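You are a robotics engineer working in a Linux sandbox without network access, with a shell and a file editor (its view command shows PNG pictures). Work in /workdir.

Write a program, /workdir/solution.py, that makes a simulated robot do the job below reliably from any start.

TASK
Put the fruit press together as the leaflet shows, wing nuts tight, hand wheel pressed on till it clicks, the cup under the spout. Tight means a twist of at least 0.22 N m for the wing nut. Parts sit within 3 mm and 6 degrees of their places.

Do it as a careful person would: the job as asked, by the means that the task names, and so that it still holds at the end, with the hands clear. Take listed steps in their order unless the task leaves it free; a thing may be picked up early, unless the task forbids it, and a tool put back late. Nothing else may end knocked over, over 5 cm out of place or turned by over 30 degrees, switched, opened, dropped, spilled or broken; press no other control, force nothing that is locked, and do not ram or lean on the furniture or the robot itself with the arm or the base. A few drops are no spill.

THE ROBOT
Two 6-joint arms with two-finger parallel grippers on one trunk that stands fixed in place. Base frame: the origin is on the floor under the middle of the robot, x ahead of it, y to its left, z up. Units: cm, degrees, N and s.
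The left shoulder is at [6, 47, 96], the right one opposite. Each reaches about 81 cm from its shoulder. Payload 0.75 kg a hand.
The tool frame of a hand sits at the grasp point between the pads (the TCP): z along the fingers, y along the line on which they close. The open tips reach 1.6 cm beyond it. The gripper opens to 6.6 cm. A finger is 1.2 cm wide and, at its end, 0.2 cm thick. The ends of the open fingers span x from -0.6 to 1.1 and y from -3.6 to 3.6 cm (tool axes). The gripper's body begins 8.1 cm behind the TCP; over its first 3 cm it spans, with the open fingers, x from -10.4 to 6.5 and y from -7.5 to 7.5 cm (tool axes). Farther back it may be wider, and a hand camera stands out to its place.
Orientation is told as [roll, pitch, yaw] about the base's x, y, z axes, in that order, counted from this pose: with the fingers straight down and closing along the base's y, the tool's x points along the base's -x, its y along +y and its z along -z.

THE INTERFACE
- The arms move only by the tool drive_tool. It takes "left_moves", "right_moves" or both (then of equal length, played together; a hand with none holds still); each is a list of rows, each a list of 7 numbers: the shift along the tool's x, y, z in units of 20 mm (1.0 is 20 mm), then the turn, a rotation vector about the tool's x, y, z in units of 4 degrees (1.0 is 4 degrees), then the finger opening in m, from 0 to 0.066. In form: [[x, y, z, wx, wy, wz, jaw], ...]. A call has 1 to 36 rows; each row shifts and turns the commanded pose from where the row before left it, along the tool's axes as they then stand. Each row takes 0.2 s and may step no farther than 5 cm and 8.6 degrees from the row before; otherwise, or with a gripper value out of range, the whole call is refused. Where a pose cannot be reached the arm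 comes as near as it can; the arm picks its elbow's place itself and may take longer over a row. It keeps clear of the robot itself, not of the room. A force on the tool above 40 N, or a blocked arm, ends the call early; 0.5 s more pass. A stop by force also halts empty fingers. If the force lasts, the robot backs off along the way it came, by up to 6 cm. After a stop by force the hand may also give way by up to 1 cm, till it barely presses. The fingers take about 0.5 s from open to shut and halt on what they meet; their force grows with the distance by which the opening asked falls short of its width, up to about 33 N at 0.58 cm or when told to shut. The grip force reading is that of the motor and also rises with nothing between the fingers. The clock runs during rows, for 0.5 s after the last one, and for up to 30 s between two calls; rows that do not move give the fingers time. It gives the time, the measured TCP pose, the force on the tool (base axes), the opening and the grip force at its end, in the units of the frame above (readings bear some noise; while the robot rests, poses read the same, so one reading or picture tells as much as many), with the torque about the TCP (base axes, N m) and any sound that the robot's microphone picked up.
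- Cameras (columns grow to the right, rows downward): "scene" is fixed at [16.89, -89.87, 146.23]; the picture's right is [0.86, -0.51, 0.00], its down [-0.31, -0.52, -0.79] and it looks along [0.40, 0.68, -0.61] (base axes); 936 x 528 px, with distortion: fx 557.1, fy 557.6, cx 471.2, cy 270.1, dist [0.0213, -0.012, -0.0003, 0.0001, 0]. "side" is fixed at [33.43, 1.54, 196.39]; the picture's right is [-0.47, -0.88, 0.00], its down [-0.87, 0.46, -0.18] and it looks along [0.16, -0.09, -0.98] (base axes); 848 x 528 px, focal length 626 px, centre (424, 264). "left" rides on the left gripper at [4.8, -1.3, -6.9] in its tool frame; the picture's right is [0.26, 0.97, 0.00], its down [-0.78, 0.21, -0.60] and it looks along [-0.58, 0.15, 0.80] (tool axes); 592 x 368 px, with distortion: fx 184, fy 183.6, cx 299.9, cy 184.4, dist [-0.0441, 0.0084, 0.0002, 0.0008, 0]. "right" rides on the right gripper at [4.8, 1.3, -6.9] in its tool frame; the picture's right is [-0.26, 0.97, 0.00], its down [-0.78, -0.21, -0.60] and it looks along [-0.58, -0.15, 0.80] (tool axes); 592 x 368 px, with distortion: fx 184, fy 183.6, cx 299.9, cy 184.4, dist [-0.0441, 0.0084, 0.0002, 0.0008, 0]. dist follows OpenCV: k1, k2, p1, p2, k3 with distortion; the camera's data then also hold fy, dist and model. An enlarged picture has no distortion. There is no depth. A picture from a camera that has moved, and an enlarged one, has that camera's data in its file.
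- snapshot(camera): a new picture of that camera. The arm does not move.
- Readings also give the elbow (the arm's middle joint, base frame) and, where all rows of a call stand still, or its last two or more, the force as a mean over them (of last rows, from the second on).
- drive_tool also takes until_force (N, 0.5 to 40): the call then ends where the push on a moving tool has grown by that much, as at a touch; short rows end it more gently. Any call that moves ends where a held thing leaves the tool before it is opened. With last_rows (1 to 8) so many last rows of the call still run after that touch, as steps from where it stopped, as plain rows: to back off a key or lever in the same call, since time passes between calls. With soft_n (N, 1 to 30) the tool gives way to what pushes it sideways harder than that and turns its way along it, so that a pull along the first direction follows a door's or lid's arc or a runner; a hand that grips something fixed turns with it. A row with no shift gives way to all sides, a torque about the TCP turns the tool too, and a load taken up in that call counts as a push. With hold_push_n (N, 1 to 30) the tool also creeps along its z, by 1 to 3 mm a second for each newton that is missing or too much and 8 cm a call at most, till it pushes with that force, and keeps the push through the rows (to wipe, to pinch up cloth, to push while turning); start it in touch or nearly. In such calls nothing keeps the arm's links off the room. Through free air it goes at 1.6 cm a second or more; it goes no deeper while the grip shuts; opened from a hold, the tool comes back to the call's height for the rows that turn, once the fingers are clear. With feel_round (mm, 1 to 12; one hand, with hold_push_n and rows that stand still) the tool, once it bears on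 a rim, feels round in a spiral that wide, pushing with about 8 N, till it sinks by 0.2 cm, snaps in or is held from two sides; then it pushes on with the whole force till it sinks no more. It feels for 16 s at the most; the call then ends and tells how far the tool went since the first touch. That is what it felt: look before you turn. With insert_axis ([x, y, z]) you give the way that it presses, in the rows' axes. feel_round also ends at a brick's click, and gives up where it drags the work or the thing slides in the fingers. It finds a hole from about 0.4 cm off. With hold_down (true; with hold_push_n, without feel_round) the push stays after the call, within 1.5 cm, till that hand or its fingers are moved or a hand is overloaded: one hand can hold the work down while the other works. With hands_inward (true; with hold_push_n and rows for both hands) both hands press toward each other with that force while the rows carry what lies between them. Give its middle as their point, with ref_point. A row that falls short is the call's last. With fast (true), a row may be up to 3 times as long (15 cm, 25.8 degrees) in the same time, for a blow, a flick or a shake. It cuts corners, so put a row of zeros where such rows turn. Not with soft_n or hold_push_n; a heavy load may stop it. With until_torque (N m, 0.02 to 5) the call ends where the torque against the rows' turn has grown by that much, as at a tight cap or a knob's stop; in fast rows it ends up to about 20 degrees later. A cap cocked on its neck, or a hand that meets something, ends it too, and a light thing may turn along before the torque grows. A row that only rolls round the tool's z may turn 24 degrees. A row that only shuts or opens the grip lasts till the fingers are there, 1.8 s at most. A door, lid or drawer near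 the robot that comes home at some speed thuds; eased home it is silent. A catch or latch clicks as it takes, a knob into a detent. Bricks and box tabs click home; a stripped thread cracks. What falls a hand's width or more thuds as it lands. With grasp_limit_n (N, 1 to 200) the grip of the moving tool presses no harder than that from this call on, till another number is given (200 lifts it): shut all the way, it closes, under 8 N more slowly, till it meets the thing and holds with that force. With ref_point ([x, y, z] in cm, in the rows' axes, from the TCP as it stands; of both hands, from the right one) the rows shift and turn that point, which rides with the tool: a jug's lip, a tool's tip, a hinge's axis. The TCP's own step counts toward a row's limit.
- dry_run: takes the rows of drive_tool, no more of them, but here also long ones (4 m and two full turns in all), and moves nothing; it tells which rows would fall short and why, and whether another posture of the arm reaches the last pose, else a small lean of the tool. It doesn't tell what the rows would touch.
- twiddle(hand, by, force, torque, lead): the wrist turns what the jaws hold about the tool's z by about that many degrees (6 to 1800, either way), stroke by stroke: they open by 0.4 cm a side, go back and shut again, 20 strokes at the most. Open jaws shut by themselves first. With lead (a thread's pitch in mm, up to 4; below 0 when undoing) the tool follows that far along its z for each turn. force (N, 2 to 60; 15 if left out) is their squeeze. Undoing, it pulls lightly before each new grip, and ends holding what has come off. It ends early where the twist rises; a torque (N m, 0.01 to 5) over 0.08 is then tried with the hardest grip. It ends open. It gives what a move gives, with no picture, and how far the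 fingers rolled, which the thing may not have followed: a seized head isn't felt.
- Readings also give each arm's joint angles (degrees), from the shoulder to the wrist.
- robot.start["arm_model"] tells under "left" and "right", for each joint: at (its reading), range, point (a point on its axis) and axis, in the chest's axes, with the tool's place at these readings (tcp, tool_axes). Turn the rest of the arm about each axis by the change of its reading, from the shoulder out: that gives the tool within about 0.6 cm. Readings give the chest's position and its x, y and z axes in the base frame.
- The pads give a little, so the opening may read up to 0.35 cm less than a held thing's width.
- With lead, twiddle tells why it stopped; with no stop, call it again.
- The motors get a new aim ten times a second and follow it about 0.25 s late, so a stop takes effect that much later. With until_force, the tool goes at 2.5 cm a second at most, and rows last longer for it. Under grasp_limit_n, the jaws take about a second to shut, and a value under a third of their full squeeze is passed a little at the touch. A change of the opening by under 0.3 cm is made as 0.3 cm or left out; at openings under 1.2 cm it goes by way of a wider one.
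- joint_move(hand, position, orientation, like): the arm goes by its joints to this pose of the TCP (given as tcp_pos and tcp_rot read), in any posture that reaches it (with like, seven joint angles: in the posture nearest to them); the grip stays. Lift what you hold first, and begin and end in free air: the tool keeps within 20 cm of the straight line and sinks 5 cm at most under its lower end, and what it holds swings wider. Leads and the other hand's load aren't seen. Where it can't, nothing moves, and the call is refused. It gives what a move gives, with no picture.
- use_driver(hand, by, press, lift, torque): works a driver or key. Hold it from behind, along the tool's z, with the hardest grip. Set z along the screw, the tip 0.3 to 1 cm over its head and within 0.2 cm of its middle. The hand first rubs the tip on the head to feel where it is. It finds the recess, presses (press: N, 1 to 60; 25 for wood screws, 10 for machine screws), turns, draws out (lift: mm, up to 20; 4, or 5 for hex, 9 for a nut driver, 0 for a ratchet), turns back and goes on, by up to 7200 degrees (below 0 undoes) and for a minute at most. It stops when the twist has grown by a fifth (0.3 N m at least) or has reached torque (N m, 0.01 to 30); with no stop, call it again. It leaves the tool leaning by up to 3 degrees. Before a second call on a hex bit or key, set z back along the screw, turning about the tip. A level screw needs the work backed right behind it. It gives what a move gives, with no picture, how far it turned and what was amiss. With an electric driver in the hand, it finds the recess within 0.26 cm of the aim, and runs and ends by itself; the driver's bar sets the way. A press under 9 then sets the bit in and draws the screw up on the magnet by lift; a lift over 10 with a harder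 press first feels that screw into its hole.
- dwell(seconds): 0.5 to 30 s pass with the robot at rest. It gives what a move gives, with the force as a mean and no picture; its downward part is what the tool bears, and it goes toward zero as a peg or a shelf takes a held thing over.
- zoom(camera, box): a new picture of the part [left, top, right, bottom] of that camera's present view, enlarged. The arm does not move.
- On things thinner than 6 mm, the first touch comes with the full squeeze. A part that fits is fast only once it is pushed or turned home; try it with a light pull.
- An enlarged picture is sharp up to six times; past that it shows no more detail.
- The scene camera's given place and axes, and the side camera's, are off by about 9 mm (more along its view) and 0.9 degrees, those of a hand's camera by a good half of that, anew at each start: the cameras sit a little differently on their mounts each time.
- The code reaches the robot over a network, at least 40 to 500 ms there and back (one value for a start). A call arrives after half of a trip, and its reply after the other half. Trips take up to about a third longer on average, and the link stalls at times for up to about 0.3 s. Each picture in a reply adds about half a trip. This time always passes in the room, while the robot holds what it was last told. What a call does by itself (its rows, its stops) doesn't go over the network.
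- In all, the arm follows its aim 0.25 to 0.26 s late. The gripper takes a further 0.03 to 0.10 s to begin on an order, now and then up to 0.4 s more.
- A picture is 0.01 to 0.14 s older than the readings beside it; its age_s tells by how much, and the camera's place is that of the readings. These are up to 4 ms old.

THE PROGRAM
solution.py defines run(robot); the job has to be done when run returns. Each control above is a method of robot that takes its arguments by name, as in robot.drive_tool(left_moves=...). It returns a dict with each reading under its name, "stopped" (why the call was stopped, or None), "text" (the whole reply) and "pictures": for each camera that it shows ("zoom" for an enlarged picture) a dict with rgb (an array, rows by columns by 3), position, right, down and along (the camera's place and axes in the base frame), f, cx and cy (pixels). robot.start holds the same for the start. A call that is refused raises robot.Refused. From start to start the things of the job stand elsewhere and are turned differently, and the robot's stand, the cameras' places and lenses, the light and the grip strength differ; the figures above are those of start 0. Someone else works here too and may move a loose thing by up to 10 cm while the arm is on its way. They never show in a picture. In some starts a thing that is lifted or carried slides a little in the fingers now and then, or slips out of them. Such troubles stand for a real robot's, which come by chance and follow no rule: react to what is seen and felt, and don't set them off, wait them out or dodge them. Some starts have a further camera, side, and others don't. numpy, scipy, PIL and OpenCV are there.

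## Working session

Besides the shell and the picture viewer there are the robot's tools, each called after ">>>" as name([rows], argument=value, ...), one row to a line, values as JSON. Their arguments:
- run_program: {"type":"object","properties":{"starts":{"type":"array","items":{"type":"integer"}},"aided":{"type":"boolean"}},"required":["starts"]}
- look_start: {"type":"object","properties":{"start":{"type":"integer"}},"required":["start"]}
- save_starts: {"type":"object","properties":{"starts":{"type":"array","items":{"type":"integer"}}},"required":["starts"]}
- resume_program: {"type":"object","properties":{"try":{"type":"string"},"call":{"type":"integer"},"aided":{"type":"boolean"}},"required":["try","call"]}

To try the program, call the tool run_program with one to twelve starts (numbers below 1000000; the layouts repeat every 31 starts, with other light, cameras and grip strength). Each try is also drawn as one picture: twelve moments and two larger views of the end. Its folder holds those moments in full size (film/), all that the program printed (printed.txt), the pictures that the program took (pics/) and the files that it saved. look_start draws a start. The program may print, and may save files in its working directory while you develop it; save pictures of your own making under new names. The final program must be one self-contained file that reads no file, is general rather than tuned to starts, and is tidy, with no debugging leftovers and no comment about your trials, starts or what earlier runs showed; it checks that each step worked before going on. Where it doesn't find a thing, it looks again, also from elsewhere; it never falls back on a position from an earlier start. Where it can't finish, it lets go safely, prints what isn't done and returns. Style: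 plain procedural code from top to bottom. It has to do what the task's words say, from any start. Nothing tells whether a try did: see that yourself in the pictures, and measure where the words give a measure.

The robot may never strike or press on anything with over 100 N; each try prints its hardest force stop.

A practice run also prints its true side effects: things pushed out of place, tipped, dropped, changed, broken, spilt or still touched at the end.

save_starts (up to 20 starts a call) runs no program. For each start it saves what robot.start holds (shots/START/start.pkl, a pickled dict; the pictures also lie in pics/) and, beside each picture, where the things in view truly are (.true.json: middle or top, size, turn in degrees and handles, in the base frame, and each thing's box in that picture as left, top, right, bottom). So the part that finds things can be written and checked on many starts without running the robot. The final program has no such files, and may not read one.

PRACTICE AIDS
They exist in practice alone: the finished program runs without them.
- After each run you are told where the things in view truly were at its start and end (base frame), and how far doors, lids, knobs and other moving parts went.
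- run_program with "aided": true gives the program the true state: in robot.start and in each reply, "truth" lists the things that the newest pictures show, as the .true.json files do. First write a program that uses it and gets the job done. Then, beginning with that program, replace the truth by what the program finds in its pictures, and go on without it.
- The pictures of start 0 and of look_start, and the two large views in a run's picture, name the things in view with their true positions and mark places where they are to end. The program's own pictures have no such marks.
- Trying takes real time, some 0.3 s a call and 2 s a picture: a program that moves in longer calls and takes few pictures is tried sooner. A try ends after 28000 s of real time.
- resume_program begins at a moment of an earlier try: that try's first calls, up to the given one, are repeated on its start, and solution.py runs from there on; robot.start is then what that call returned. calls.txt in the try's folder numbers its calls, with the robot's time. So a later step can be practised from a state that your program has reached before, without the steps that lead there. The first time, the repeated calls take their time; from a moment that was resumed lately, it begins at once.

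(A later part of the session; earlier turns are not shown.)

```bash
cd /workdir/dev; wc src/*.py; cat src/a_math.py src/b_solids.py src/c_kinematics.py
```

```text
    96    292   2243 src/a_math.py
   160   1118   8178 src/b_solids.py
    67    492   3322 src/c_kinematics.py
   110    955   6952 src/d_parts.py
   129    574   5333 src/e_state.py
   151   1039   7127 src/f_vision.py
    96    696   5531 src/g_search.py
   442   3312  23514 src/h_plan.py
   182    951   7422 src/i_motion.py
   204   1260   9742 src/j_look.py
   273   1428  11998 src/k_handle.py
   135    852   6434 src/l_fasten.py
   138    592   5131 src/m_job.py
  2183  13561 102927 total
from contextlib import suppress
from functools import lru_cache
from itertools import chain, islice, permutations

import cv2
import numpy as np
from scipy.spatial.transform import Rotation

cv2.setNumThreads(1)


class Record:
    def __init__(self, **fields):
        vars(self).update(fields)


class Setback(Exception):
    """A step that did not work and may be tried again."""


class Bump(Setback):
    """A move that the robot stopped."""


# ---------------------------------------------------------------- poses (cm, degrees)

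X, Y, Z = np.eye(3)


def rot(vector):
    return cv2.Rodrigues(np.radians(np.asarray(vector, float)))[0]


def rotvec(R):
    return np.degrees(Rotation.from_matrix(R).as_rotvec())


def turns(axis, degrees):
    """Rotation matrices about a base axis (0, 1 or 2), for any array of angles."""
    c, s = np.cos(np.radians(degrees)), np.sin(np.radians(degrees))
    R = np.zeros(np.shape(degrees) + (3, 3))
    i, j = (axis + 1) % 3, (axis + 2) % 3
    R[..., axis, axis], R[..., i, i], R[..., j, j], R[..., i, j], R[..., j, i] = 1, c, c, -s, s
    return R


def pose(R=np.eye(3), p=np.zeros(3)):
    T = np.zeros(max(R.shape[:-2], np.shape(p)[:-1], key=len) + (4, 4))
    T[..., :3, :3], T[..., :3, 3], T[..., 3, 3] = R, p, 1
    return T


def at(x=0.0, y=0.0, z=0.0, yaw=0.0):
    return pose(turns(2, yaw), (x, y, z))


def inverse(T):
    return np.linalg.inv(T)


def apply(T, points):
    return np.asarray(points) @ T[:3, :3].T + T[:3, 3]


def shifted(T, shift):
    return pose(T[..., :3, :3], T[..., :3, 3] + shift)


def nudged(T, step):
    """T shifted by step[:3] and turned about its own origin by step[3:], both in world axes."""
    return pose(rot(step[3:]) @ T[:3, :3], T[:3, 3] + step[:3])


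def gap(A, B):
    """The step that nudges pose A onto pose B."""
    return np.r_[B[:3, 3] - A[:3, 3], rotvec(B[:3, :3] @ A[:3, :3].T)]


def norm(v):
    return np.sqrt(np.einsum('...i,...i', v, v))


def unit(v):
    return v / np.maximum(norm(v), 1e-9)[..., None]


def heading(v):
    return np.degrees(np.arctan2(v[1], v[0]))


def wrap(angle, period=360.0):
    return (angle + period / 2) % period - period / 2


def lean(T):
    return np.degrees(np.arccos(np.clip(T[2, 2], -1, 1)))


# ---------------------------------------------------------------- solid models
# A model is a set of convex solids and upright drums. Its marks are what a camera can see of it: rows
# of point, direction and flank. A mark with a flank lies that far beside a drum's axis, on its outline.

def spaced(a, b, step):
    n = int(np.clip(round(norm(b - a) / step), 2, 25 / step))
    return a + np.outer((np.arange(n) + 0.5) / n, b - a)


def line(a, b, flanks=(0.0, 0.0)):
    a, b = np.array(a, float), np.array(b, float)
    points = spaced(a, b, 0.2)
    return Record(marks=np.c_[points, np.tile(unit(b - a), (len(points), 1)), np.linspace(*flanks, len(points))])


def circle(r, z, x=0.0, y=0.0, flank=0.0):
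    a = np.linspace(0, 2 * np.pi, int(10 * np.pi * r), endpoint=False)
    return Record(marks=np.c_[x + r * np.cos(a), y + r * np.sin(a), z + 0 * a, -np.sin(a), np.cos(a), 0 * a, flank + 0 * a])


def loft(low, high, marked=True):
    """The convex solid between two matching polygons of up to six corners."""
    low, high = np.array(low, float), np.array(high, float)
    corners = np.vstack([low, high])
    ahead_low, ahead_high = np.roll(low, -1, 0), np.roll(high, -1, 0)
    ends = [np.cross(face[1] - face[0], face[2] - face[1]) for face in (low, high)]
    normals = unit(np.vstack([ends, np.cross(ahead_high - low, high - ahead_low)]))
    normals *= np.sign(np.sum(normals * (np.vstack([low[0], high[0], low]) - corners.mean(0)), 1))[:, None]
    edges = list(zip(np.vstack([low, high, low]), np.vstack([ahead_low, ahead_high, high])))
    return Record(planes=np.resize(np.c_[normals, (normals @ corners.T).max(1)], (8, 4)), corners=corners,
                  skin=np.vstack([corners] + [spaced(a, b, 0.7) for a, b in edges]),
                  marks=np.vstack([line(a, b).marks for a, b in edges]) if marked else np.zeros((0, 7)))


def prism(outline, z0, z1, place=np.eye(4), marked=True):
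    return loft(*[apply(place, [(x, y, z) for x, y in outline]) for z in (z0, z1)], marked)


def box(x0, x1, y0, y1, z0, z1, place=np.eye(4), marked=True):
    return prism([(x0, y0), (x1, y0), (x1, y1), (x0, y1)], z0, z1, place, marked)


def drum(r, z0, z1, x=0.0, y=0.0, bore=0.0, r_top=None, marked=True):
    """An upright cylinder, cone or tube."""
    r_top = r_top or r
    edges = [circle(r, z0, x, y), circle(r_top, z1, x, y)] + [circle(bore, z, x, y) for z in (z0, z1)]
    if z1 - z0 > 0.45:
        edges += [line((x, y, z0), (x, y, z1), (side * r, side * r_top)) for side in (1, -1)]
    rings = [circle(max(r, r_top), z, x, y) for z in np.linspace(z0, z1, 2 + int((z1 - z0) / max(r, 0.7)))]
    return Record(drum=[x, y, z0, z1, r, r_top, bore], skin=np.vstack([c.marks[::2, :3] for c in rings]),
                  marks=np.vstack([e.marks for e in edges]) if marked else np.zeros((0, 7)))


def model(*solids, **traits):
    convex = [s for s in solids if hasattr(s, 'planes')]
    m = Record(planes=np.array([s.planes for s in convex]).reshape(-1, 8, 4),
               middles=np.array([s.corners.mean(0) for s in convex]).reshape(-1, 3),
               radii=np.array([norm(s.corners - s.corners.mean(0)).max() for s in convex]),
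               drums=np.array([s.drum for s in solids if hasattr(s, 'drum')]).reshape(-1, 7),
               skin=np.vstack([s.skin for s in solids if hasattr(s, 'skin')]), **traits)
    marks = np.vstack([s.marks for s in solids])
    marks = marks[(distance(m, marks[:, :3]) > -0.03) | (marks[:, 6] != 0)]
    m.marks = marks[np.random.default_rng(0).permutation(len(marks))]
    m.low, m.high = m.skin.min(0), m.skin.max(0)
    m.middle = (m.low + m.high) / 2
    m.radius = norm(m.skin - m.middle).max()
    return m


def distance(m, points):
    """Signed distance from points (in the model's frame) to the model."""
    d = np.full(len(points), np.inf)
    if len(m.planes):
        d = (m.planes[:, :, :3] @ points.T - m.planes[:, :, 3:]).max(1).min(0)
    if len(m.drums):
        x, y, z0, z1, r0, r1, bore = m.drums.T[:, :, None]
        r = np.hypot(points[:, 0] - x, points[:, 1] - y)
        side = np.maximum(r - np.maximum(r0, r1), np.where(bore > 0, bore - r, -np.inf))
        end = np.maximum(z0 - points[:, 2], points[:, 2] - z1)
        both = np.hypot(np.maximum(side, 0), np.maximum(end, 0)) + np.minimum(np.maximum(side, end), 0)
        d = np.minimum(d, both.min(0))
    return d


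def scenery(shapes):
    """A list of (model, pose), made ready for many tests of clearance."""
    return Record(shapes=shapes, into=inverse(np.array([T for _, T in shapes])),
                  middles=np.array([m.middle for m, _ in shapes]), halves=np.array([m.high - m.middle for m, _ in shapes]))


def clearance(shapes, others, enough, too_little=0.0):
    """The least distance from a list of (model, pose) to a scenery, exact between the two bounds."""
    least = enough
    for a, A in shapes:
        T = others.into @ A
        R, half = T[:, :3, :3], a.high - a.middle
        offset = R @ a.middle + T[:, :3, 3] - others.middles
        apart = np.maximum(np.abs(offset) - np.abs(R) @ half - others.halves,
                           np.abs(offset[:, None] @ R)[:, 0] - (others.halves[:, None] @ np.abs(R))[:, 0] - half).max(1)
        for k in np.nonzero(apart < max(least, 0))[0]:
            b = others.shapes[k][0]
            for m, points in ((b, apply(T[k], a.skin)), (a, apply(inverse(T[k]), b.skin))):
                inside = np.abs(points - m.middle) < m.high - m.middle + max(least, 0)
                points = points[inside[:, 0] & inside[:, 1] & inside[:, 2]]
                if len(points):
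                    least = min(least, distance(m, points).min())
            if least < too_little:
                return least
    return least


def blocks(m, eye, points):
    """Which lines of sight from eye to points (in the model's frame) the model cuts."""
    length = norm(points - eye)
    rays = (points - eye) / length[:, None]
    hidden = np.zeros(len(points), bool)
    if len(m.planes):
        to = m.middles - eye
        i, j = np.nonzero(np.sum(to ** 2, 1) - (rays @ to.T) ** 2 < m.radii ** 2)
        slope = np.einsum('nkc,nc->nk', m.planes[j, :, :3], rays[i])
        t = (m.planes[:, :, 3] - m.planes[:, :, :3] @ eye)[j] / np.where(np.abs(slope) < 1e-9, 1e-9, slope)
        enter = np.maximum(np.where(slope <= -1e-9, t, -np.inf).max(1), 0)
        leave = np.minimum(np.where(slope > -1e-9, t, np.inf).min(1), length[i])
        hidden[i[leave - enter > 0.04]] = True
    if len(m.drums):
        x, y, z0, z1, r0, r1, bore = m.drums.T[:, :, None]
        flat = rays[:, 0] ** 2 + rays[:, 1] ** 2 + 1e-12
        nearest = ((x - eye[0]) * rays[:, 0] + (y - eye[1]) * rays[:, 1]) / flat
        miss = (x - eye[0]) ** 2 + (y - eye[1]) ** 2 - nearest ** 2 * flat
        rise = np.where(np.abs(rays[:, 2]) < 1e-9, 1e-9, rays[:, 2])
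        t0, t1 = (z0 - eye[2]) / rise, (z1 - eye[2]) / rise
        enter, leave = np.maximum(np.minimum(t0, t1), 0), np.minimum(np.maximum(t0, t1), length)
        inside = []
        for r in (np.minimum(r0, r1) - 0.01, bore):
            half = np.sqrt(np.maximum(r ** 2 - miss, 0) / flat)
            inside.append(np.maximum(np.minimum(leave, nearest + half) - np.maximum(enter, nearest - half), 0))
        hidden |= (inside[0] - inside[1] > 0.04).any(0)
    return hidden


def hidden_by(shapes, eye, points):
    hidden = np.zeros(len(points), bool)
    rays = unit(points - eye)
    for m, T in shapes:
        near = ~hidden & (norm(np.cross(apply(T, m.middle) - eye, rays)) < m.radius)
        if near.any():
            hidden[near] = blocks(m, apply(inverse(T), eye), apply(inverse(T), points[near]))
    return hidden


def seen_from(marks, eye):
    """Where the marks lie for an eye (or an array of eyes) in the model's frame."""
    points, along, flank = marks[:, :3], marks[:, 3:6], marks[:, 6:]
    back = eye[..., None, :] - points
    back = back - along * np.sum(back * along, -1, keepdims=True)
    near = np.minimum(np.abs(flank) / np.maximum(norm(back), 1e-6)[..., None], 1)
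    back = unit(back)
    return points + np.abs(flank) * near * back + flank * np.sqrt(1 - near ** 2) * np.cross(along, back)


# ---------------------------------------------------------------- arm kinematics

UPPER_ARM, FOREARM, HAND, BEND, STRETCHED = 30.585, 29.98, 19.96, 11.25, 60.2
LOWEST = np.array([-172.0, -100, 28.0, -170, -100, -170])
HIGHEST = np.array([172.0, 68.8, 170, 170, 121, 170])
LEEWAY = np.array([1.0, 1, 3, 3, 3, 3])
END_STOPS = np.array([-173.0, -101, 20, -173, -103, -173]), np.array([173.0, 69.8, 173, 173, 124, 173])
STIFFNESS = np.array([43, 265, 227, 10.4, 37, 10.4])
FINGERS_DOWN = np.diag([-1.0, 1, -1])


def links(arm, q):
    """Poses of the upper arm (at the shoulder), the forearm (at the elbow) and the tool."""
    swing = turns(2, q[..., 0])
    upper = swing @ turns(1, q[..., 1] + BEND)
    elbow = arm.shoulder + upper[..., 2] * UPPER_ARM
    fore = swing @ turns(1, q[..., 1] + q[..., 2]) @ turns(2, q[..., 3])
    tool = fore @ turns(1, q[..., 4]) @ turns(2, q[..., 5])
    tcp = elbow + fore[..., 2] * FOREARM + tool[..., 2] * HAND
    return pose(upper, arm.shoulder), pose(fore, elbow), pose(tool, tcp)


def forward(arm, q):
    return links(arm, q)[2]


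def backward(arm, T, near):
    """The joint angles for tool poses T, with the wrist bent the way that lies nearest to the angles near."""
    w = T[..., :3, 3] - T[..., :3, 2] * HAND - arm.shoulder
    d = np.clip(norm(w), 1.0, STRETCHED)
    swing = np.degrees(np.arctan2(w[..., 1], w[..., 0]))
    drop = np.degrees(np.arccos(unit(w)[..., 2]))
    a = np.degrees(np.arccos(np.clip((UPPER_ARM ** 2 + d * d - FOREARM ** 2) / (2 * UPPER_ARM * d), -1, 1)))
    b = np.degrees(np.arccos(np.clip((FOREARM ** 2 + d * d - UPPER_ARM ** 2) / (2 * FOREARM * d), -1, 1)))
    W = np.swapaxes(turns(2, swing) @ turns(1, drop + b), -1, -2) @ T[..., :3, :3]
    both = [np.stack([swing, drop - a - BEND, a + b + BEND,
                      np.degrees(np.arctan2(s * W[..., 1, 2], s * W[..., 0, 2])),
                      s * np.degrees(np.arccos(np.clip(W[..., 2, 2], -1, 1))),
                      np.degrees(np.arctan2(s * W[..., 2, 1], -s * W[..., 2, 0]))], -1) for s in (1, -1)]
    return np.where((norm(both[0] - near) <= norm(both[1] - near))[..., None], *both)


def excess(arm, q):
    """By how many leeways true postures lie beyond the joints' working range."""
    q = q - world.x[arm.error]
    return np.maximum(np.max(np.maximum(LOWEST - q, q - HIGHEST) / LEEWAY, -1), 0)


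def jacobian(arm, q):
    """How the tool is nudged by one degree of each joint."""
    upper, fore, tool = links(arm, q)
    wrist = tool[:3, 3] - tool[:3, 2] * HAND
    axes = np.array([Z, upper[:3, 1], upper[:3, 1], fore[:3, 2], fore[:3, 1], tool[:3, 2]])
    pivots = np.array([arm.shoulder, arm.shoulder, fore[:3, 3], wrist, wrist, wrist])
    return np.hstack([np.radians(np.cross(axes, tool[:3, 3] - pivots)), axes]).T


def read_joints(arm, reply):
    """The motors' angles; the tool's reading has more digits and sharpens them."""
    q = np.array(reply[arm.name + '_joint angles'])[[0, 1, 3, 4, 5, 6]] * arm.mirror
    roll, pitch, yaw = reply[arm.name + '_tcp_rot']
    T = pose(turns(2, yaw) @ turns(1, pitch) @ turns(0, roll) @ FINGERS_DOWN, reply[arm.name + '_tcp_pos'])
    weight = np.array([6, 6, 6, 1, 1, 1])
    J = jacobian(arm, q) * weight[:, None]
    return q + np.linalg.solve(J.T @ J + np.eye(6), J.T @ (weight * gap(forward(arm, q), T)))
```

```bash
cd /workdir/dev; cat src/d_parts.py src/e_state.py src/f_vision.py
```

```text
# ---------------------------------------------------------------- the press and its parts

TABLE = 74.0
TRAY_FLOOR, POCKET_TOP, POCKET_RADIUS = 5.53, 7.45, 5.525
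POST_Y, POST_TOP, COLUMN_TOP = 9.8, 20.12, 11.79
PAD_X, PAD_TOP = -12.19, 0.23
HOOP_HOME, YOKE_HOME = 13.45, 15.58
STAVE_LENGTH, SLEEVE_LENGTH, BEAM_LOW, BEAM_TOP, PIN_FOOT, PIN_TOP = 9.0, 6.0, 2.21, 3.54, 9.3, 10.6
RACK_SLOTS, RACK_DEPTH = [at(5.2 * k, 0, 0.8) for k in range(-2, 3)], 1.73
SIDEWAYS = pose(turns(0, 90))


def base_solids():
    solids = [drum(8.48, 5.28, TRAY_FLOOR, marked=False), drum(8.48, 5.28, 6.79, bore=8.07), circle(8.07, TRAY_FLOOR),
              drum(3.48, 0, PAD_TOP, PAD_X), box(PAD_X + 3.3, 0, -0.87, 0.87, 0, PAD_TOP),
              box(-11.16, -8.2, -1.05, 1.05, 5.28, TRAY_FLOOR)]
    for k in range(10):
        solids += [box(r, r + 0.29, -0.85, 0.85, TRAY_FLOOR, POCKET_TOP, at(yaw=18 + 36 * k)) for r in (4.61, 6.15)]
        solids += [prism([(5.4, -0.22), (6.28, -0.5), (6.28, 0.5), (5.4, 0.22)], TRAY_FLOOR, 7.4, at(yaw=36 * k))]
    for side in (1, -1):
        y = side * POST_Y
        solids += [drum(0.4, COLUMN_TOP, POST_TOP, 0, y), drum(1.29, 6.6, COLUMN_TOP, 0, y, r_top=1.09),
                   box(-1.3, 1.3, y - 1.3, y + 1.3, 0.6, 6.6), box(-4.29, 4.29, y - 1.56, y + 1.56, 0, 0.6),
                   box(-11.16, -8.2, side * 1.05, side * 1.48, 5.28, 6.66)]
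    return solids


def part(name, solids, colour, spots, rests=(np.eye(4),), swing=180, weight=0.3):
    """spots show the part's colour and the halo beside them does not; rests are its ways to lie."""
    m = model(*solids, name=name, colour=colour, spots=np.array(spots, float), rests=rests, swing=swing, weight=weight)
    halo = np.vstack([m.spots + apply(at(yaw=a), X * r) for r in (1, 1.7, 2.6, 3.5) for a in range(0, 360, 30)])
    halo = halo[np.abs(distance(m, halo) - 1.1) < 0.4]
    m.halo = halo[np.random.default_rng(0).permutation(len(halo))[:16]]
    return m


def ring(r, z, n=8):
    return [(r * np.cos(a), r * np.sin(a), z) for a in (np.arange(n) + 0.5) * 2 * np.pi / n]


def rack_solids():
    return [box(-12.76, 12.76, -3.38, 3.38, 0, 0.75)] + [box(-12.76, 12.76, y, y + 0.84, 0.75, 2.53) for y in (0.63, -1.47)]


def stave_solid(place=np.eye(4)):
    return box(-1.35, 1.35, -0.47, 0.47, 0, STAVE_LENGTH, place)


WING = [(0.8, 0.0), (1.72, 0.85), (1.75, 2.07), (1.32, 2.22), (0.62, 1.1)]
FLAT, PRONE = at(0, 0.9, 0.84) @ SIDEWAYS, at(0, 0.9, 1.26) @ pose(turns(0, 118.6))
BASE = part('base', base_solids(), 'green', ring(7.5, 6, 6) + [(0, 0, 5.5), (-10.5, 0, 6), (PAD_X - 2, 0, 0)] +
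            [(x, side * POST_Y, z) for side in (1, -1) for x, z in ((-3, 0), (3, 0), (0, 10))], swing=30)
LEAFLET = part('leaflet', [prism([(0, 0.7), (18, 0), (15, 26.6)], -21, 21, SIDEWAYS, marked=False),
                           line((0, -21, 0.7), (0, 21, 0.7)), line((15, -21, 26.6), (15, 21, 26.6)),
                           line((0, -21, 0.7), (15, -21, 26.6)), line((0, 21, 0.7), (15, 21, 26.6))],
               'pale', [(15 * s, y, 0.7 + 26 * s) for s in (0.03, 0.3, 0.6) for y in (-20, -10, 0, 10, 20)], swing=20)
RACK = part('rack', rack_solids(), 'slate', [(x, y, 0.7) for x in (-11, -4, 4, 11) for y in (-2.4, 2.4)])
FULL_RACK = part('rack', rack_solids() + [stave_solid(slot) for slot in RACK_SLOTS], 'slate', RACK.spots)
STAVE = part('stave', [stave_solid()], 'oak', [(0, 0, z) for z in (3, 4.5, 6, 7.5, 8.5)],
             (np.eye(4), at(0, 4.5, 0.5) @ SIDEWAYS, at(-4.5, 0, 1.4) @ pose(turns(1, 90))))
STRAINER = part('strainer', [drum(4.41, 0, 0.2), drum(0.79, 0.2, 3.0)], 'pale', ring(4, 0.2) + ring(2, 0.2, 4), weight=1.2)
HOOP = part('hoop', [drum(6.6, 0, 1.5, bore=4.76)], 'pale', ring(5.7, 1.5, 12), weight=1.1)
SLEEVE = part('sleeve', [drum(1.0, 0, SLEEVE_LENGTH, bore=0.44)], 'pale', ring(0.72, SLEEVE_LENGTH, 6),
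              (np.eye(4), at(0, 3, 1) @ SIDEWAYS))
YOKE = part('yoke', [box(-11.37, 11.37, -1.29, 1.29, BEAM_LOW, BEAM_TOP), drum(1.59, 2.18, 4.15), drum(4.47, 0, 0.5),
                     drum(0.63, 0.5, 8.92), drum(0.9, 8.92, PIN_FOOT), drum(0.47, PIN_FOOT, PIN_TOP),
                     circle(0.46, BEAM_TOP, POST_Y), circle(0.46, BEAM_TOP, -POST_Y)],
            'red', [(x, 0, 3) for x in (-10.8, -8, -5.5, -3, 3, 5.5, 8, 10.8)], weight=4.7)
NUT = part('nut', [drum(0.84, 0, 1.1, bore=0.48)] + [prism(WING, -0.23, 0.23, at(yaw=a) @ SIDEWAYS) for a in (0, 180)],
           'brass', [(x, 0, z) for x, z in ((-1.4, 1.5), (-1, 0.8), (0, 0.5), (1, 0.8), (1.4, 1.5))],
           (FLAT, FLAT @ at(yaw=20), FLAT @ at(yaw=-20), PRONE, np.eye(4), at(z=2.22) @ pose(turns(0, 180))))
WHEEL = part('wheel', [drum(4.43, 0.51, 1.07, bore=3.87, marked=False), circle(4.15, 0.79, flank=0.46), circle(4.15, 0.79, flank=-0.46),
                       drum(1.3, 0, 2.43), circle(1.3, 1.36)] + [box(1.2, 3.9, -0.34, 0.34, 0.61, 1.0, at(yaw=90 * k)) for k in range(4)],
             'red', ring(4.15, 0.8, 12) + [(0, 0, 2)], weight=1.7)
CUP = part('cup', [drum(2.6, 0, 3.74, bore=2.51, marked=False), drum(2.74, 3.74, 3.88, bore=2.51), drum(2.6, 0, 0.1, marked=False),
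                   circle(2.6, 0), circle(2.51, 0.1)] + [line((0, 0, 0), (0, 0, 3.74), (r, r)) for r in (2.6, -2.6)],
           'enamel', ring(1.2, 3, 6), (np.eye(4), at(0, 1.9, 2.65) @ SIDEWAYS))
BUILT = model(drum(6.6, TRAY_FLOOR, 15), box(-1.3, 1.3, -11.4, 11.4, COLUMN_TOP, POST_TOP), drum(1.5, POST_TOP, YOKE_HOME + PIN_TOP))
ELBOW_ROOM = model(drum(11, 0, 1))

# ---------------------------------------------------------------- the robot's own shape


def finger(side, opening):
    def section(x0, x1, y0, y1, z):
        return [(x, side * (opening / 2 + y), z) for x, y in ((x0, y0), (x1, y0), (x1, y1), (x0, y1))]

    tip, knee = section(-0.11, 0.85, -0.03, 0.18, 1.59), section(-1.98, 2.0, 0.47, 2.32, -3.8)
    root, foot = section(-2.6, 3.0, 0.5, 2.9, -4.9), section(-2.0, 2.5, 0.5, 3.0, -7.8)
    return [loft(tip, knee, marked=False), loft(knee, root, marked=False), loft(root, foot, marked=False),
            line(tip[0], tip[1]), line(tip[0], knee[0]), line(tip[2], knee[2])]


@lru_cache(maxsize=None)
def fingers(opening):
    return model(*finger(1, opening), *finger(-1, opening))


PALM = model(*[box(*size, marked=False) for size in (
    (-2, 2, -7.7, 7.7, -10.4, -7.8), (-3.7, 3.6, -3, 3, -10.6, -8.1), (-2.7, 2.7, -2.9, 2.9, -22, -10.5))])
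MOUNT = model(box(-12.2, -6, -2.3, 2.3, -14.8, -9.6, marked=False), box(-6, -3, -2, 2, -14.5, -11.5, marked=False))
LENS = model(box(3, 6.6, -2.5, 2.5, -9.6, -7.2, marked=False))
FORE = model(drum(3.5, 0, FOREARM + 1, marked=False), drum(5.5, -2, 15, marked=False))
HOUSING = model(drum(5.5, 19, 28, marked=False))
UPPER = model(drum(5.5, 0, UPPER_ARM + 2, marked=False))
TRUNK = model(box(-20, 19, -62, 62, 60, 84, marked=False), box(-8, 8, -6, 6, 84, 170, marked=False))
TABLE_TOP = model(box(-25, 47, -68, 68, -5, 0, marked=False))
WALL = model(box(-70, 60, 69, 80, -10, 80, marked=False))


# ---------------------------------------------------------------- what is known of the room
# One Kalman filter holds the errors of the cameras' mounts, of the arms' readings and of every thing's pose.

world = Record()
JOINT_ERROR = [0.7, 0.7, 0.7, 2.0, 2.0, 2.0]
JOINT_SLACK = np.array([0.1, 0.16, 0.16, 0.45, 0.45, 0.45])
STANDING = [1.5, 1.5, 0.02, 0.1, 0.1, 8.0]


def reserve(sigma):
    slot = slice(len(world.x), len(world.x) + len(sigma))
    world.x = np.r_[world.x, np.zeros(len(sigma))]
    world.P = np.pad(world.P, (0, len(sigma)))
    world.P[slot, slot] = np.diag(np.square(sigma))
    return slot


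def new_thing(kind, T, sigma, hand=None):
    thing = Record(kind=kind, slot=reserve(np.zeros(6)), seated=False)
    reseat(thing, T, sigma, hand)
    return thing


def reseat(thing, T, sigma, hand=None):
    """Start the thing's estimate afresh; T and sigma are in the room's axes, or in the tool's of a hand."""
    thing.T, thing.hand = T, hand
    world.x[thing.slot] = world.P[thing.slot] = world.P[:, thing.slot] = 0
    world.P[thing.slot, thing.slot] = np.diag(np.square(sigma))


def doubt(thing, sigma):
    """Widen the thing's estimate by nudges about its origin or, if it is held, about the TCP."""
    spread = about(np.eye(6), own_pose(thing)[:3, 3] * bool(thing.hand)) * sigma
    world.P[thing.slot, thing.slot] += spread @ spread.T


def lose(thing):
    """The thing is no longer where it was thought to be; it has to be looked for round there."""
    reseat(thing, place(thing), STANDING)
    thing.seated = False
    world.things.remove(thing)
    world.lost.append(thing)
    for arm in world.arms:
        arm.held = None if arm.held is thing else arm.held


def true_joints(arm, stance=None):
    return (stance[arm.name][0] if stance else arm.q) + world.x[arm.error] + world.x[arm.slack]


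def tool_pose(arm, stance=None):
    return shifted(forward(arm, true_joints(arm, stance)), world.x[arm.stand])


def own_pose(thing):
    return nudged(thing.T, world.x[thing.slot])


def place(thing, stance=None):
    return tool_pose(thing.hand, stance) @ own_pose(thing) if thing.hand else own_pose(thing)


def sway(thing, centre, stance=None):
    """How a point fixed to the thing is nudged by each number of the filter."""
    J = np.zeros((6, len(world.x)))
    own, carrier = np.eye(6), np.eye(4)
    if thing.hand:
        arm, carrier = thing.hand, tool_pose(thing.hand, stance)
        J[:, arm.error] = J[:, arm.slack] = about(jacobian(arm, true_joints(arm, stance)), centre - carrier[:3, 3])
        J[:3, arm.stand] = np.eye(3)
        own = np.kron(np.eye(2), carrier[:3, :3])
    J[:, thing.slot] = about(own, centre - apply(carrier, own_pose(thing)[:3, 3]))
    return J


def about(nudges, lever):
    return np.vstack([nudges[:3] + np.radians(np.cross(nudges[3:].T, lever)).T, nudges[3:]])


def loosen(arm, travel):
    """The play in the joints is known less well the farther they have moved."""
    kept = np.exp(-(travel + 0.2 * travel.max()) / 60)
    world.x[arm.slack] *= kept
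    world.P[arm.slack] *= kept[:, None]
    world.P[:, arm.slack] *= kept
    world.P[arm.slack, arm.slack] += np.diag(JOINT_SLACK ** 2 * (1 - kept ** 2))


def arm_shapes(arm, q, opening):
    upper, fore, tool = [shifted(T, world.x[arm.stand]) for T in links(arm, q)]
    return [(fingers(round(opening, 1)), tool), (PALM, tool), (MOUNT, tool), (LENS, tool), (FORE, fore), (UPPER, upper), (HOUSING, fore)]


def shapes_of(things, stance=None):
    return [(thing.kind, place(thing, stance)) for thing in things]


def camera_pose(picture):
    axes = np.array([picture['right'], picture['down'], picture['along']]).T
    return pose(Rotation.from_matrix(axes).as_matrix(), picture['position'])


def set_up(robot):
    start = robot.start
    world.robot, world.x, world.P = robot, np.zeros(0), np.zeros((0, 0))
    world.arms, world.cameras, world.things, world.lost, world.random = [], [], [], [], np.random.default_rng(0)
    for name, side in (('right', 1), ('left', -1)):
        shoulder = np.add(start['chest position'], start['arm_model'][name]['point'][1])
        arm = Record(name=name, mirror=np.array([side, 1, 1, side, 1, side]), shoulder=shoulder, held=None, bias=np.zeros(6), astray=False,
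                     error=reserve(JOINT_ERROR), slack=reserve(JOINT_SLACK), stand=reserve([0.25, 0.25, 0.25]))
        arm.q, arm.opening, arm.jaw = read_joints(arm, start), start[name + '_finger_gap'], 6.6
        arm.fingers = new_thing(None, np.eye(4), [0.03, 0.03, 0.03, 0.1, 0.1, 0.1], arm)
        world.arms.append(arm)
    for name, picture in start['pictures'].items():
        arm = next((arm for arm in world.arms if arm.name == name), None)
        if arm:
            mount = inverse(forward(arm, arm.q)) @ camera_pose(picture)
            camera = arm.camera = new_thing(None, mount, [0.35, 0.35, 0.35, 0.4, 0.4, 0.4], arm)
        else:
            camera = new_thing(None, camera_pose(picture), [0.8, 0.8, 0.8, 0.7, 0.7, 0.7])
        camera.name, camera.lens = name, lens_of(picture)
        world.cameras.append(camera)


def lens_of(picture):
    return Record(f=np.array([picture['f'], picture.get('fy', picture['f'])]), size=np.array(picture['rgb'].shape[1::-1]),
                  centre=np.array([picture['cx'], picture['cy']]) - 0.5, dist=picture.get('dist'))


# ---------------------------------------------------------------- fitting models to pictures

def present_stance():
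    return {arm.name: (arm.q, arm.opening) for arm in world.arms}


def make_view(camera, picture):
    """The picture as brightness and two colour contrasts, with the robot's stance when it was taken."""
    mix = np.array([[1 / 3, 1 / 3, 1 / 3], [1.5, -1.5, 0], [0, 1, -1]], np.float32)
    image = cv2.GaussianBlur(cv2.transform(np.log(picture['rgb'].astype(np.float32) + 16), mix), (0, 0), 0.8)
    return Record(camera=camera, lens=lens_of(picture), image=image, stance=present_stance(), maps={})


def project(lens, points):
    """Pixels of points in the camera's frame."""
    xy = points[..., :2] / np.maximum(points[..., 2:], 0.3)
    if lens.dist is not None:
        k1, k2, p1, p2, _ = lens.dist
        x, y = xy[..., 0], xy[..., 1]
        r2 = np.minimum(x * x + y * y, 9)
        g = 1 + k1 * r2 + k2 * r2 * r2
        xy = np.stack([x * g + 2 * p1 * x * y + p2 * (r2 + 2 * x * x), y * g + p1 * (r2 + 2 * y * y) + 2 * p2 * x * y], -1)
    return xy * lens.f + lens.centre


def in_picture(lens, points):
    uv = project(lens, points)
    return np.all((uv > 3) & (uv < lens.size - 4), -1) & (points[..., 2] > 1)


def sample(image, uv):
    uv = uv.astype(np.float32)
    return cv2.remap(image, uv[..., 0], uv[..., 1], cv2.INTER_LINEAR)


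def screens(camera, stance, but=None):
    """All that may stand in the camera's line of sight."""
    shapes = shapes_of([thing for thing in world.things if thing is not but], stance)
    for arm in world.arms:
        own = arm_shapes(arm, true_joints(arm, stance), stance[arm.name][1])
        shapes += own[but is arm.fingers:1 if camera.hand is arm else None]
    return shapes


def visible_marks(thing, camera, lens, stance, most=350):
    """Points and directions, in the room, of the thing's marks that the camera sees."""
    kind = thing.kind or fingers(round(stance[thing.hand.name][1], 2))
    T, C = place(thing, stance), place(camera, stance)
    eye = apply(inverse(T), C[:3, 3])
    points = seen_from(kind.marks, eye)
    k = np.nonzero(in_picture(lens, apply(inverse(C) @ T, points)))[0][:3 * most]
    k = k[~blocks(kind, eye, points[k])]
    k = k[~hidden_by(screens(camera, stance, thing), C[:3, 3], apply(T, points[k]))][:most]
    return apply(T, points[k]), kind.marks[k, 3:6] @ T[:3, :3].T


def grain(view, level):
    """Edge strength times twice the edge's direction, smoothed to that level of a pyramid."""
    if ('grain', level) not in view.maps:
        if level:
            field = cv2.pyrDown(grain(view, level - 1)) * 1.6
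        else:
            gx, gy = cv2.Sobel(view.image, cv2.CV_32F, 1, 0) / 4, cv2.Sobel(view.image, cv2.CV_32F, 0, 1) / 4
            xx, xy, yy = (gx * gx).sum(2), (gx * gy).sum(2), (gy * gy).sum(2)
            field = np.dstack([yy - xx, -2 * xy]) / (xx + yy + 0.02)[..., None]
        view.maps['grain', level] = field
    return view.maps['grain', level]


def grain_match(view, level, uv, along):
    field = sample(grain(view, level), uv / 2 ** level)
    x, y = along[..., 0], along[..., 1]
    return field[..., 0] * (x * x - y * y) + field[..., 1] * 2 * x * y


def lock_on(view, uv, along, G, S, spread):
    """The likeliest nudge within the covariance S that lays the marks on edges; G takes nudges to pixels."""
    values, vectors = np.linalg.eigh(S)
    root = vectors * np.sqrt(np.maximum(values, 0))
    pixels = (G[:120] @ root).reshape(-1, 6)
    kept, width = np.zeros((1, 6)), 1.3
    while width * spread > 0.8:
        tries = kept[world.random.integers(len(kept), size=1200)] + width * world.random.normal(size=(1200, 6))
        tries[:len(kept)] = kept
        level = int(np.clip(np.log2(width * spread / 2.5), 0, 4))
        moved = uv[:120] + (tries @ pixels.T).reshape(len(tries), -1, 2)
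        score = grain_match(view, level, moved, along[:120]).mean(1) - 0.004 * np.sum(tries ** 2, 1)
        kept, width = tries[np.argsort(-score)[:20]], width * 0.5
    return root @ kept[0]


def nearest_edges(view, uv, along, reach):
    """How far across each mark the best edge within reach lies, and how clear that edge is."""
    step = max(1.0, reach / 8)
    s = np.arange(-np.ceil(reach / step) - 2, np.ceil(reach / step) + 3) * step
    across = uv[:, None] + s[:, None] * np.c_[-along[:, 1], along[:, 0]][:, None]
    profile = sum(sample(view.image, across + k * along[:, None]) for k in (-1.5, 0, 1.5)) / 3
    slope = norm(profile[:, 2:] - profile[:, :-2])
    inner = slope[:, 1:-1]
    peaks = (inner >= slope[:, :-2]) & (inner > slope[:, 2:]) & (inner > 0.05)
    merit = np.where(peaks, np.sqrt(inner) * np.exp(-(s[2:-2] / reach) ** 2), 0)
    i, j = np.arange(len(uv)), merit.argmax(1)
    a, b, c = slope[i, j], slope[i, j + 1], slope[i, j + 2]
    return s[j + 2] + step * 0.5 * (a - c) / np.minimum(a - 2 * b + c, -1e-6), peaks[i, j] * np.minimum(b / 0.2, 1)


def measure(thing, view):
    """Fit the thing's model to the view. The result is the nudge of the thing against the camera."""
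    points, directions = visible_marks(thing, view.camera, view.lens, view.stance)
    if len(points) < 15:
        return None
    centre, into = points.mean(0), inverse(place(view.camera, view.stance))
    J = sway(thing, centre, view.stance) - sway(view.camera, centre, view.stance)
    S = J @ world.P @ J.T + 1e-8 * np.eye(6)
    scale = view.lens.f[0] / np.median(apply(into, points)[:, 2])
    noise = np.hypot(0.45, 0.015 * scale)

    def linearise(nudge):
        R = rot(nudge[3:])
        levers = (points - centre) @ R.T
        local = apply(into, centre + nudge[:3] + levers)
        uv = project(view.lens, local)
        G = np.stack([project(view.lens, local + 0.01 * axis) - uv for axis in into[:3, :3].T], -1) / 0.01
        along = unit(np.einsum('nij,nj->ni', G, directions @ R.T))
        return uv, along, np.concatenate([G, np.radians(np.cross(levers[:, None], G))], -1)

    uv, along, G = linearise(np.zeros(6))
    spread = np.sqrt(np.einsum('nij,jk,nik->', G, S, G) / len(G) / 2)
    nudge = lock_on(view, uv, along, G, S, spread)
    for reach in np.array([8, 6, 5, 4, 4]) * noise:
        uv, along, G = linearise(nudge)
        offset, clear = nearest_edges(view, uv, along, reach)
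        A = G[:, 1] * along[:, :1] - G[:, 0] * along[:, 1:]
        weight = clear / (1 + (3 * offset / reach) ** 2) ** 2
        weight *= min(0.3, 25 / max(weight.sum(), 1)) / noise ** 2
        H = A.T @ (A * weight[:, None])
        gain = np.linalg.inv(np.eye(6) + H @ S)
        pull = gain @ (A.T @ (weight * (offset + A @ nudge)))
        nudge = S @ pull
    agrees = (clear > 0) & (np.abs(offset) < 2 * noise)
    return Record(J=J, pull=pull, firmness=gain @ H, nudge=nudge, surprise=np.sqrt(nudge @ pull), count=len(points), scale=min(scale, 60),
                  quality=np.mean(agrees * np.clip(2 * grain_match(view, 0, uv[None], along)[0] + 0.5, 0, 1)))


def believe(fit):
    PJ = world.P @ fit.J.T
    world.x = world.x + PJ @ fit.pull
    world.P = world.P - PJ @ fit.firmness @ PJ.T
    world.P = (world.P + world.P.T) / 2
```

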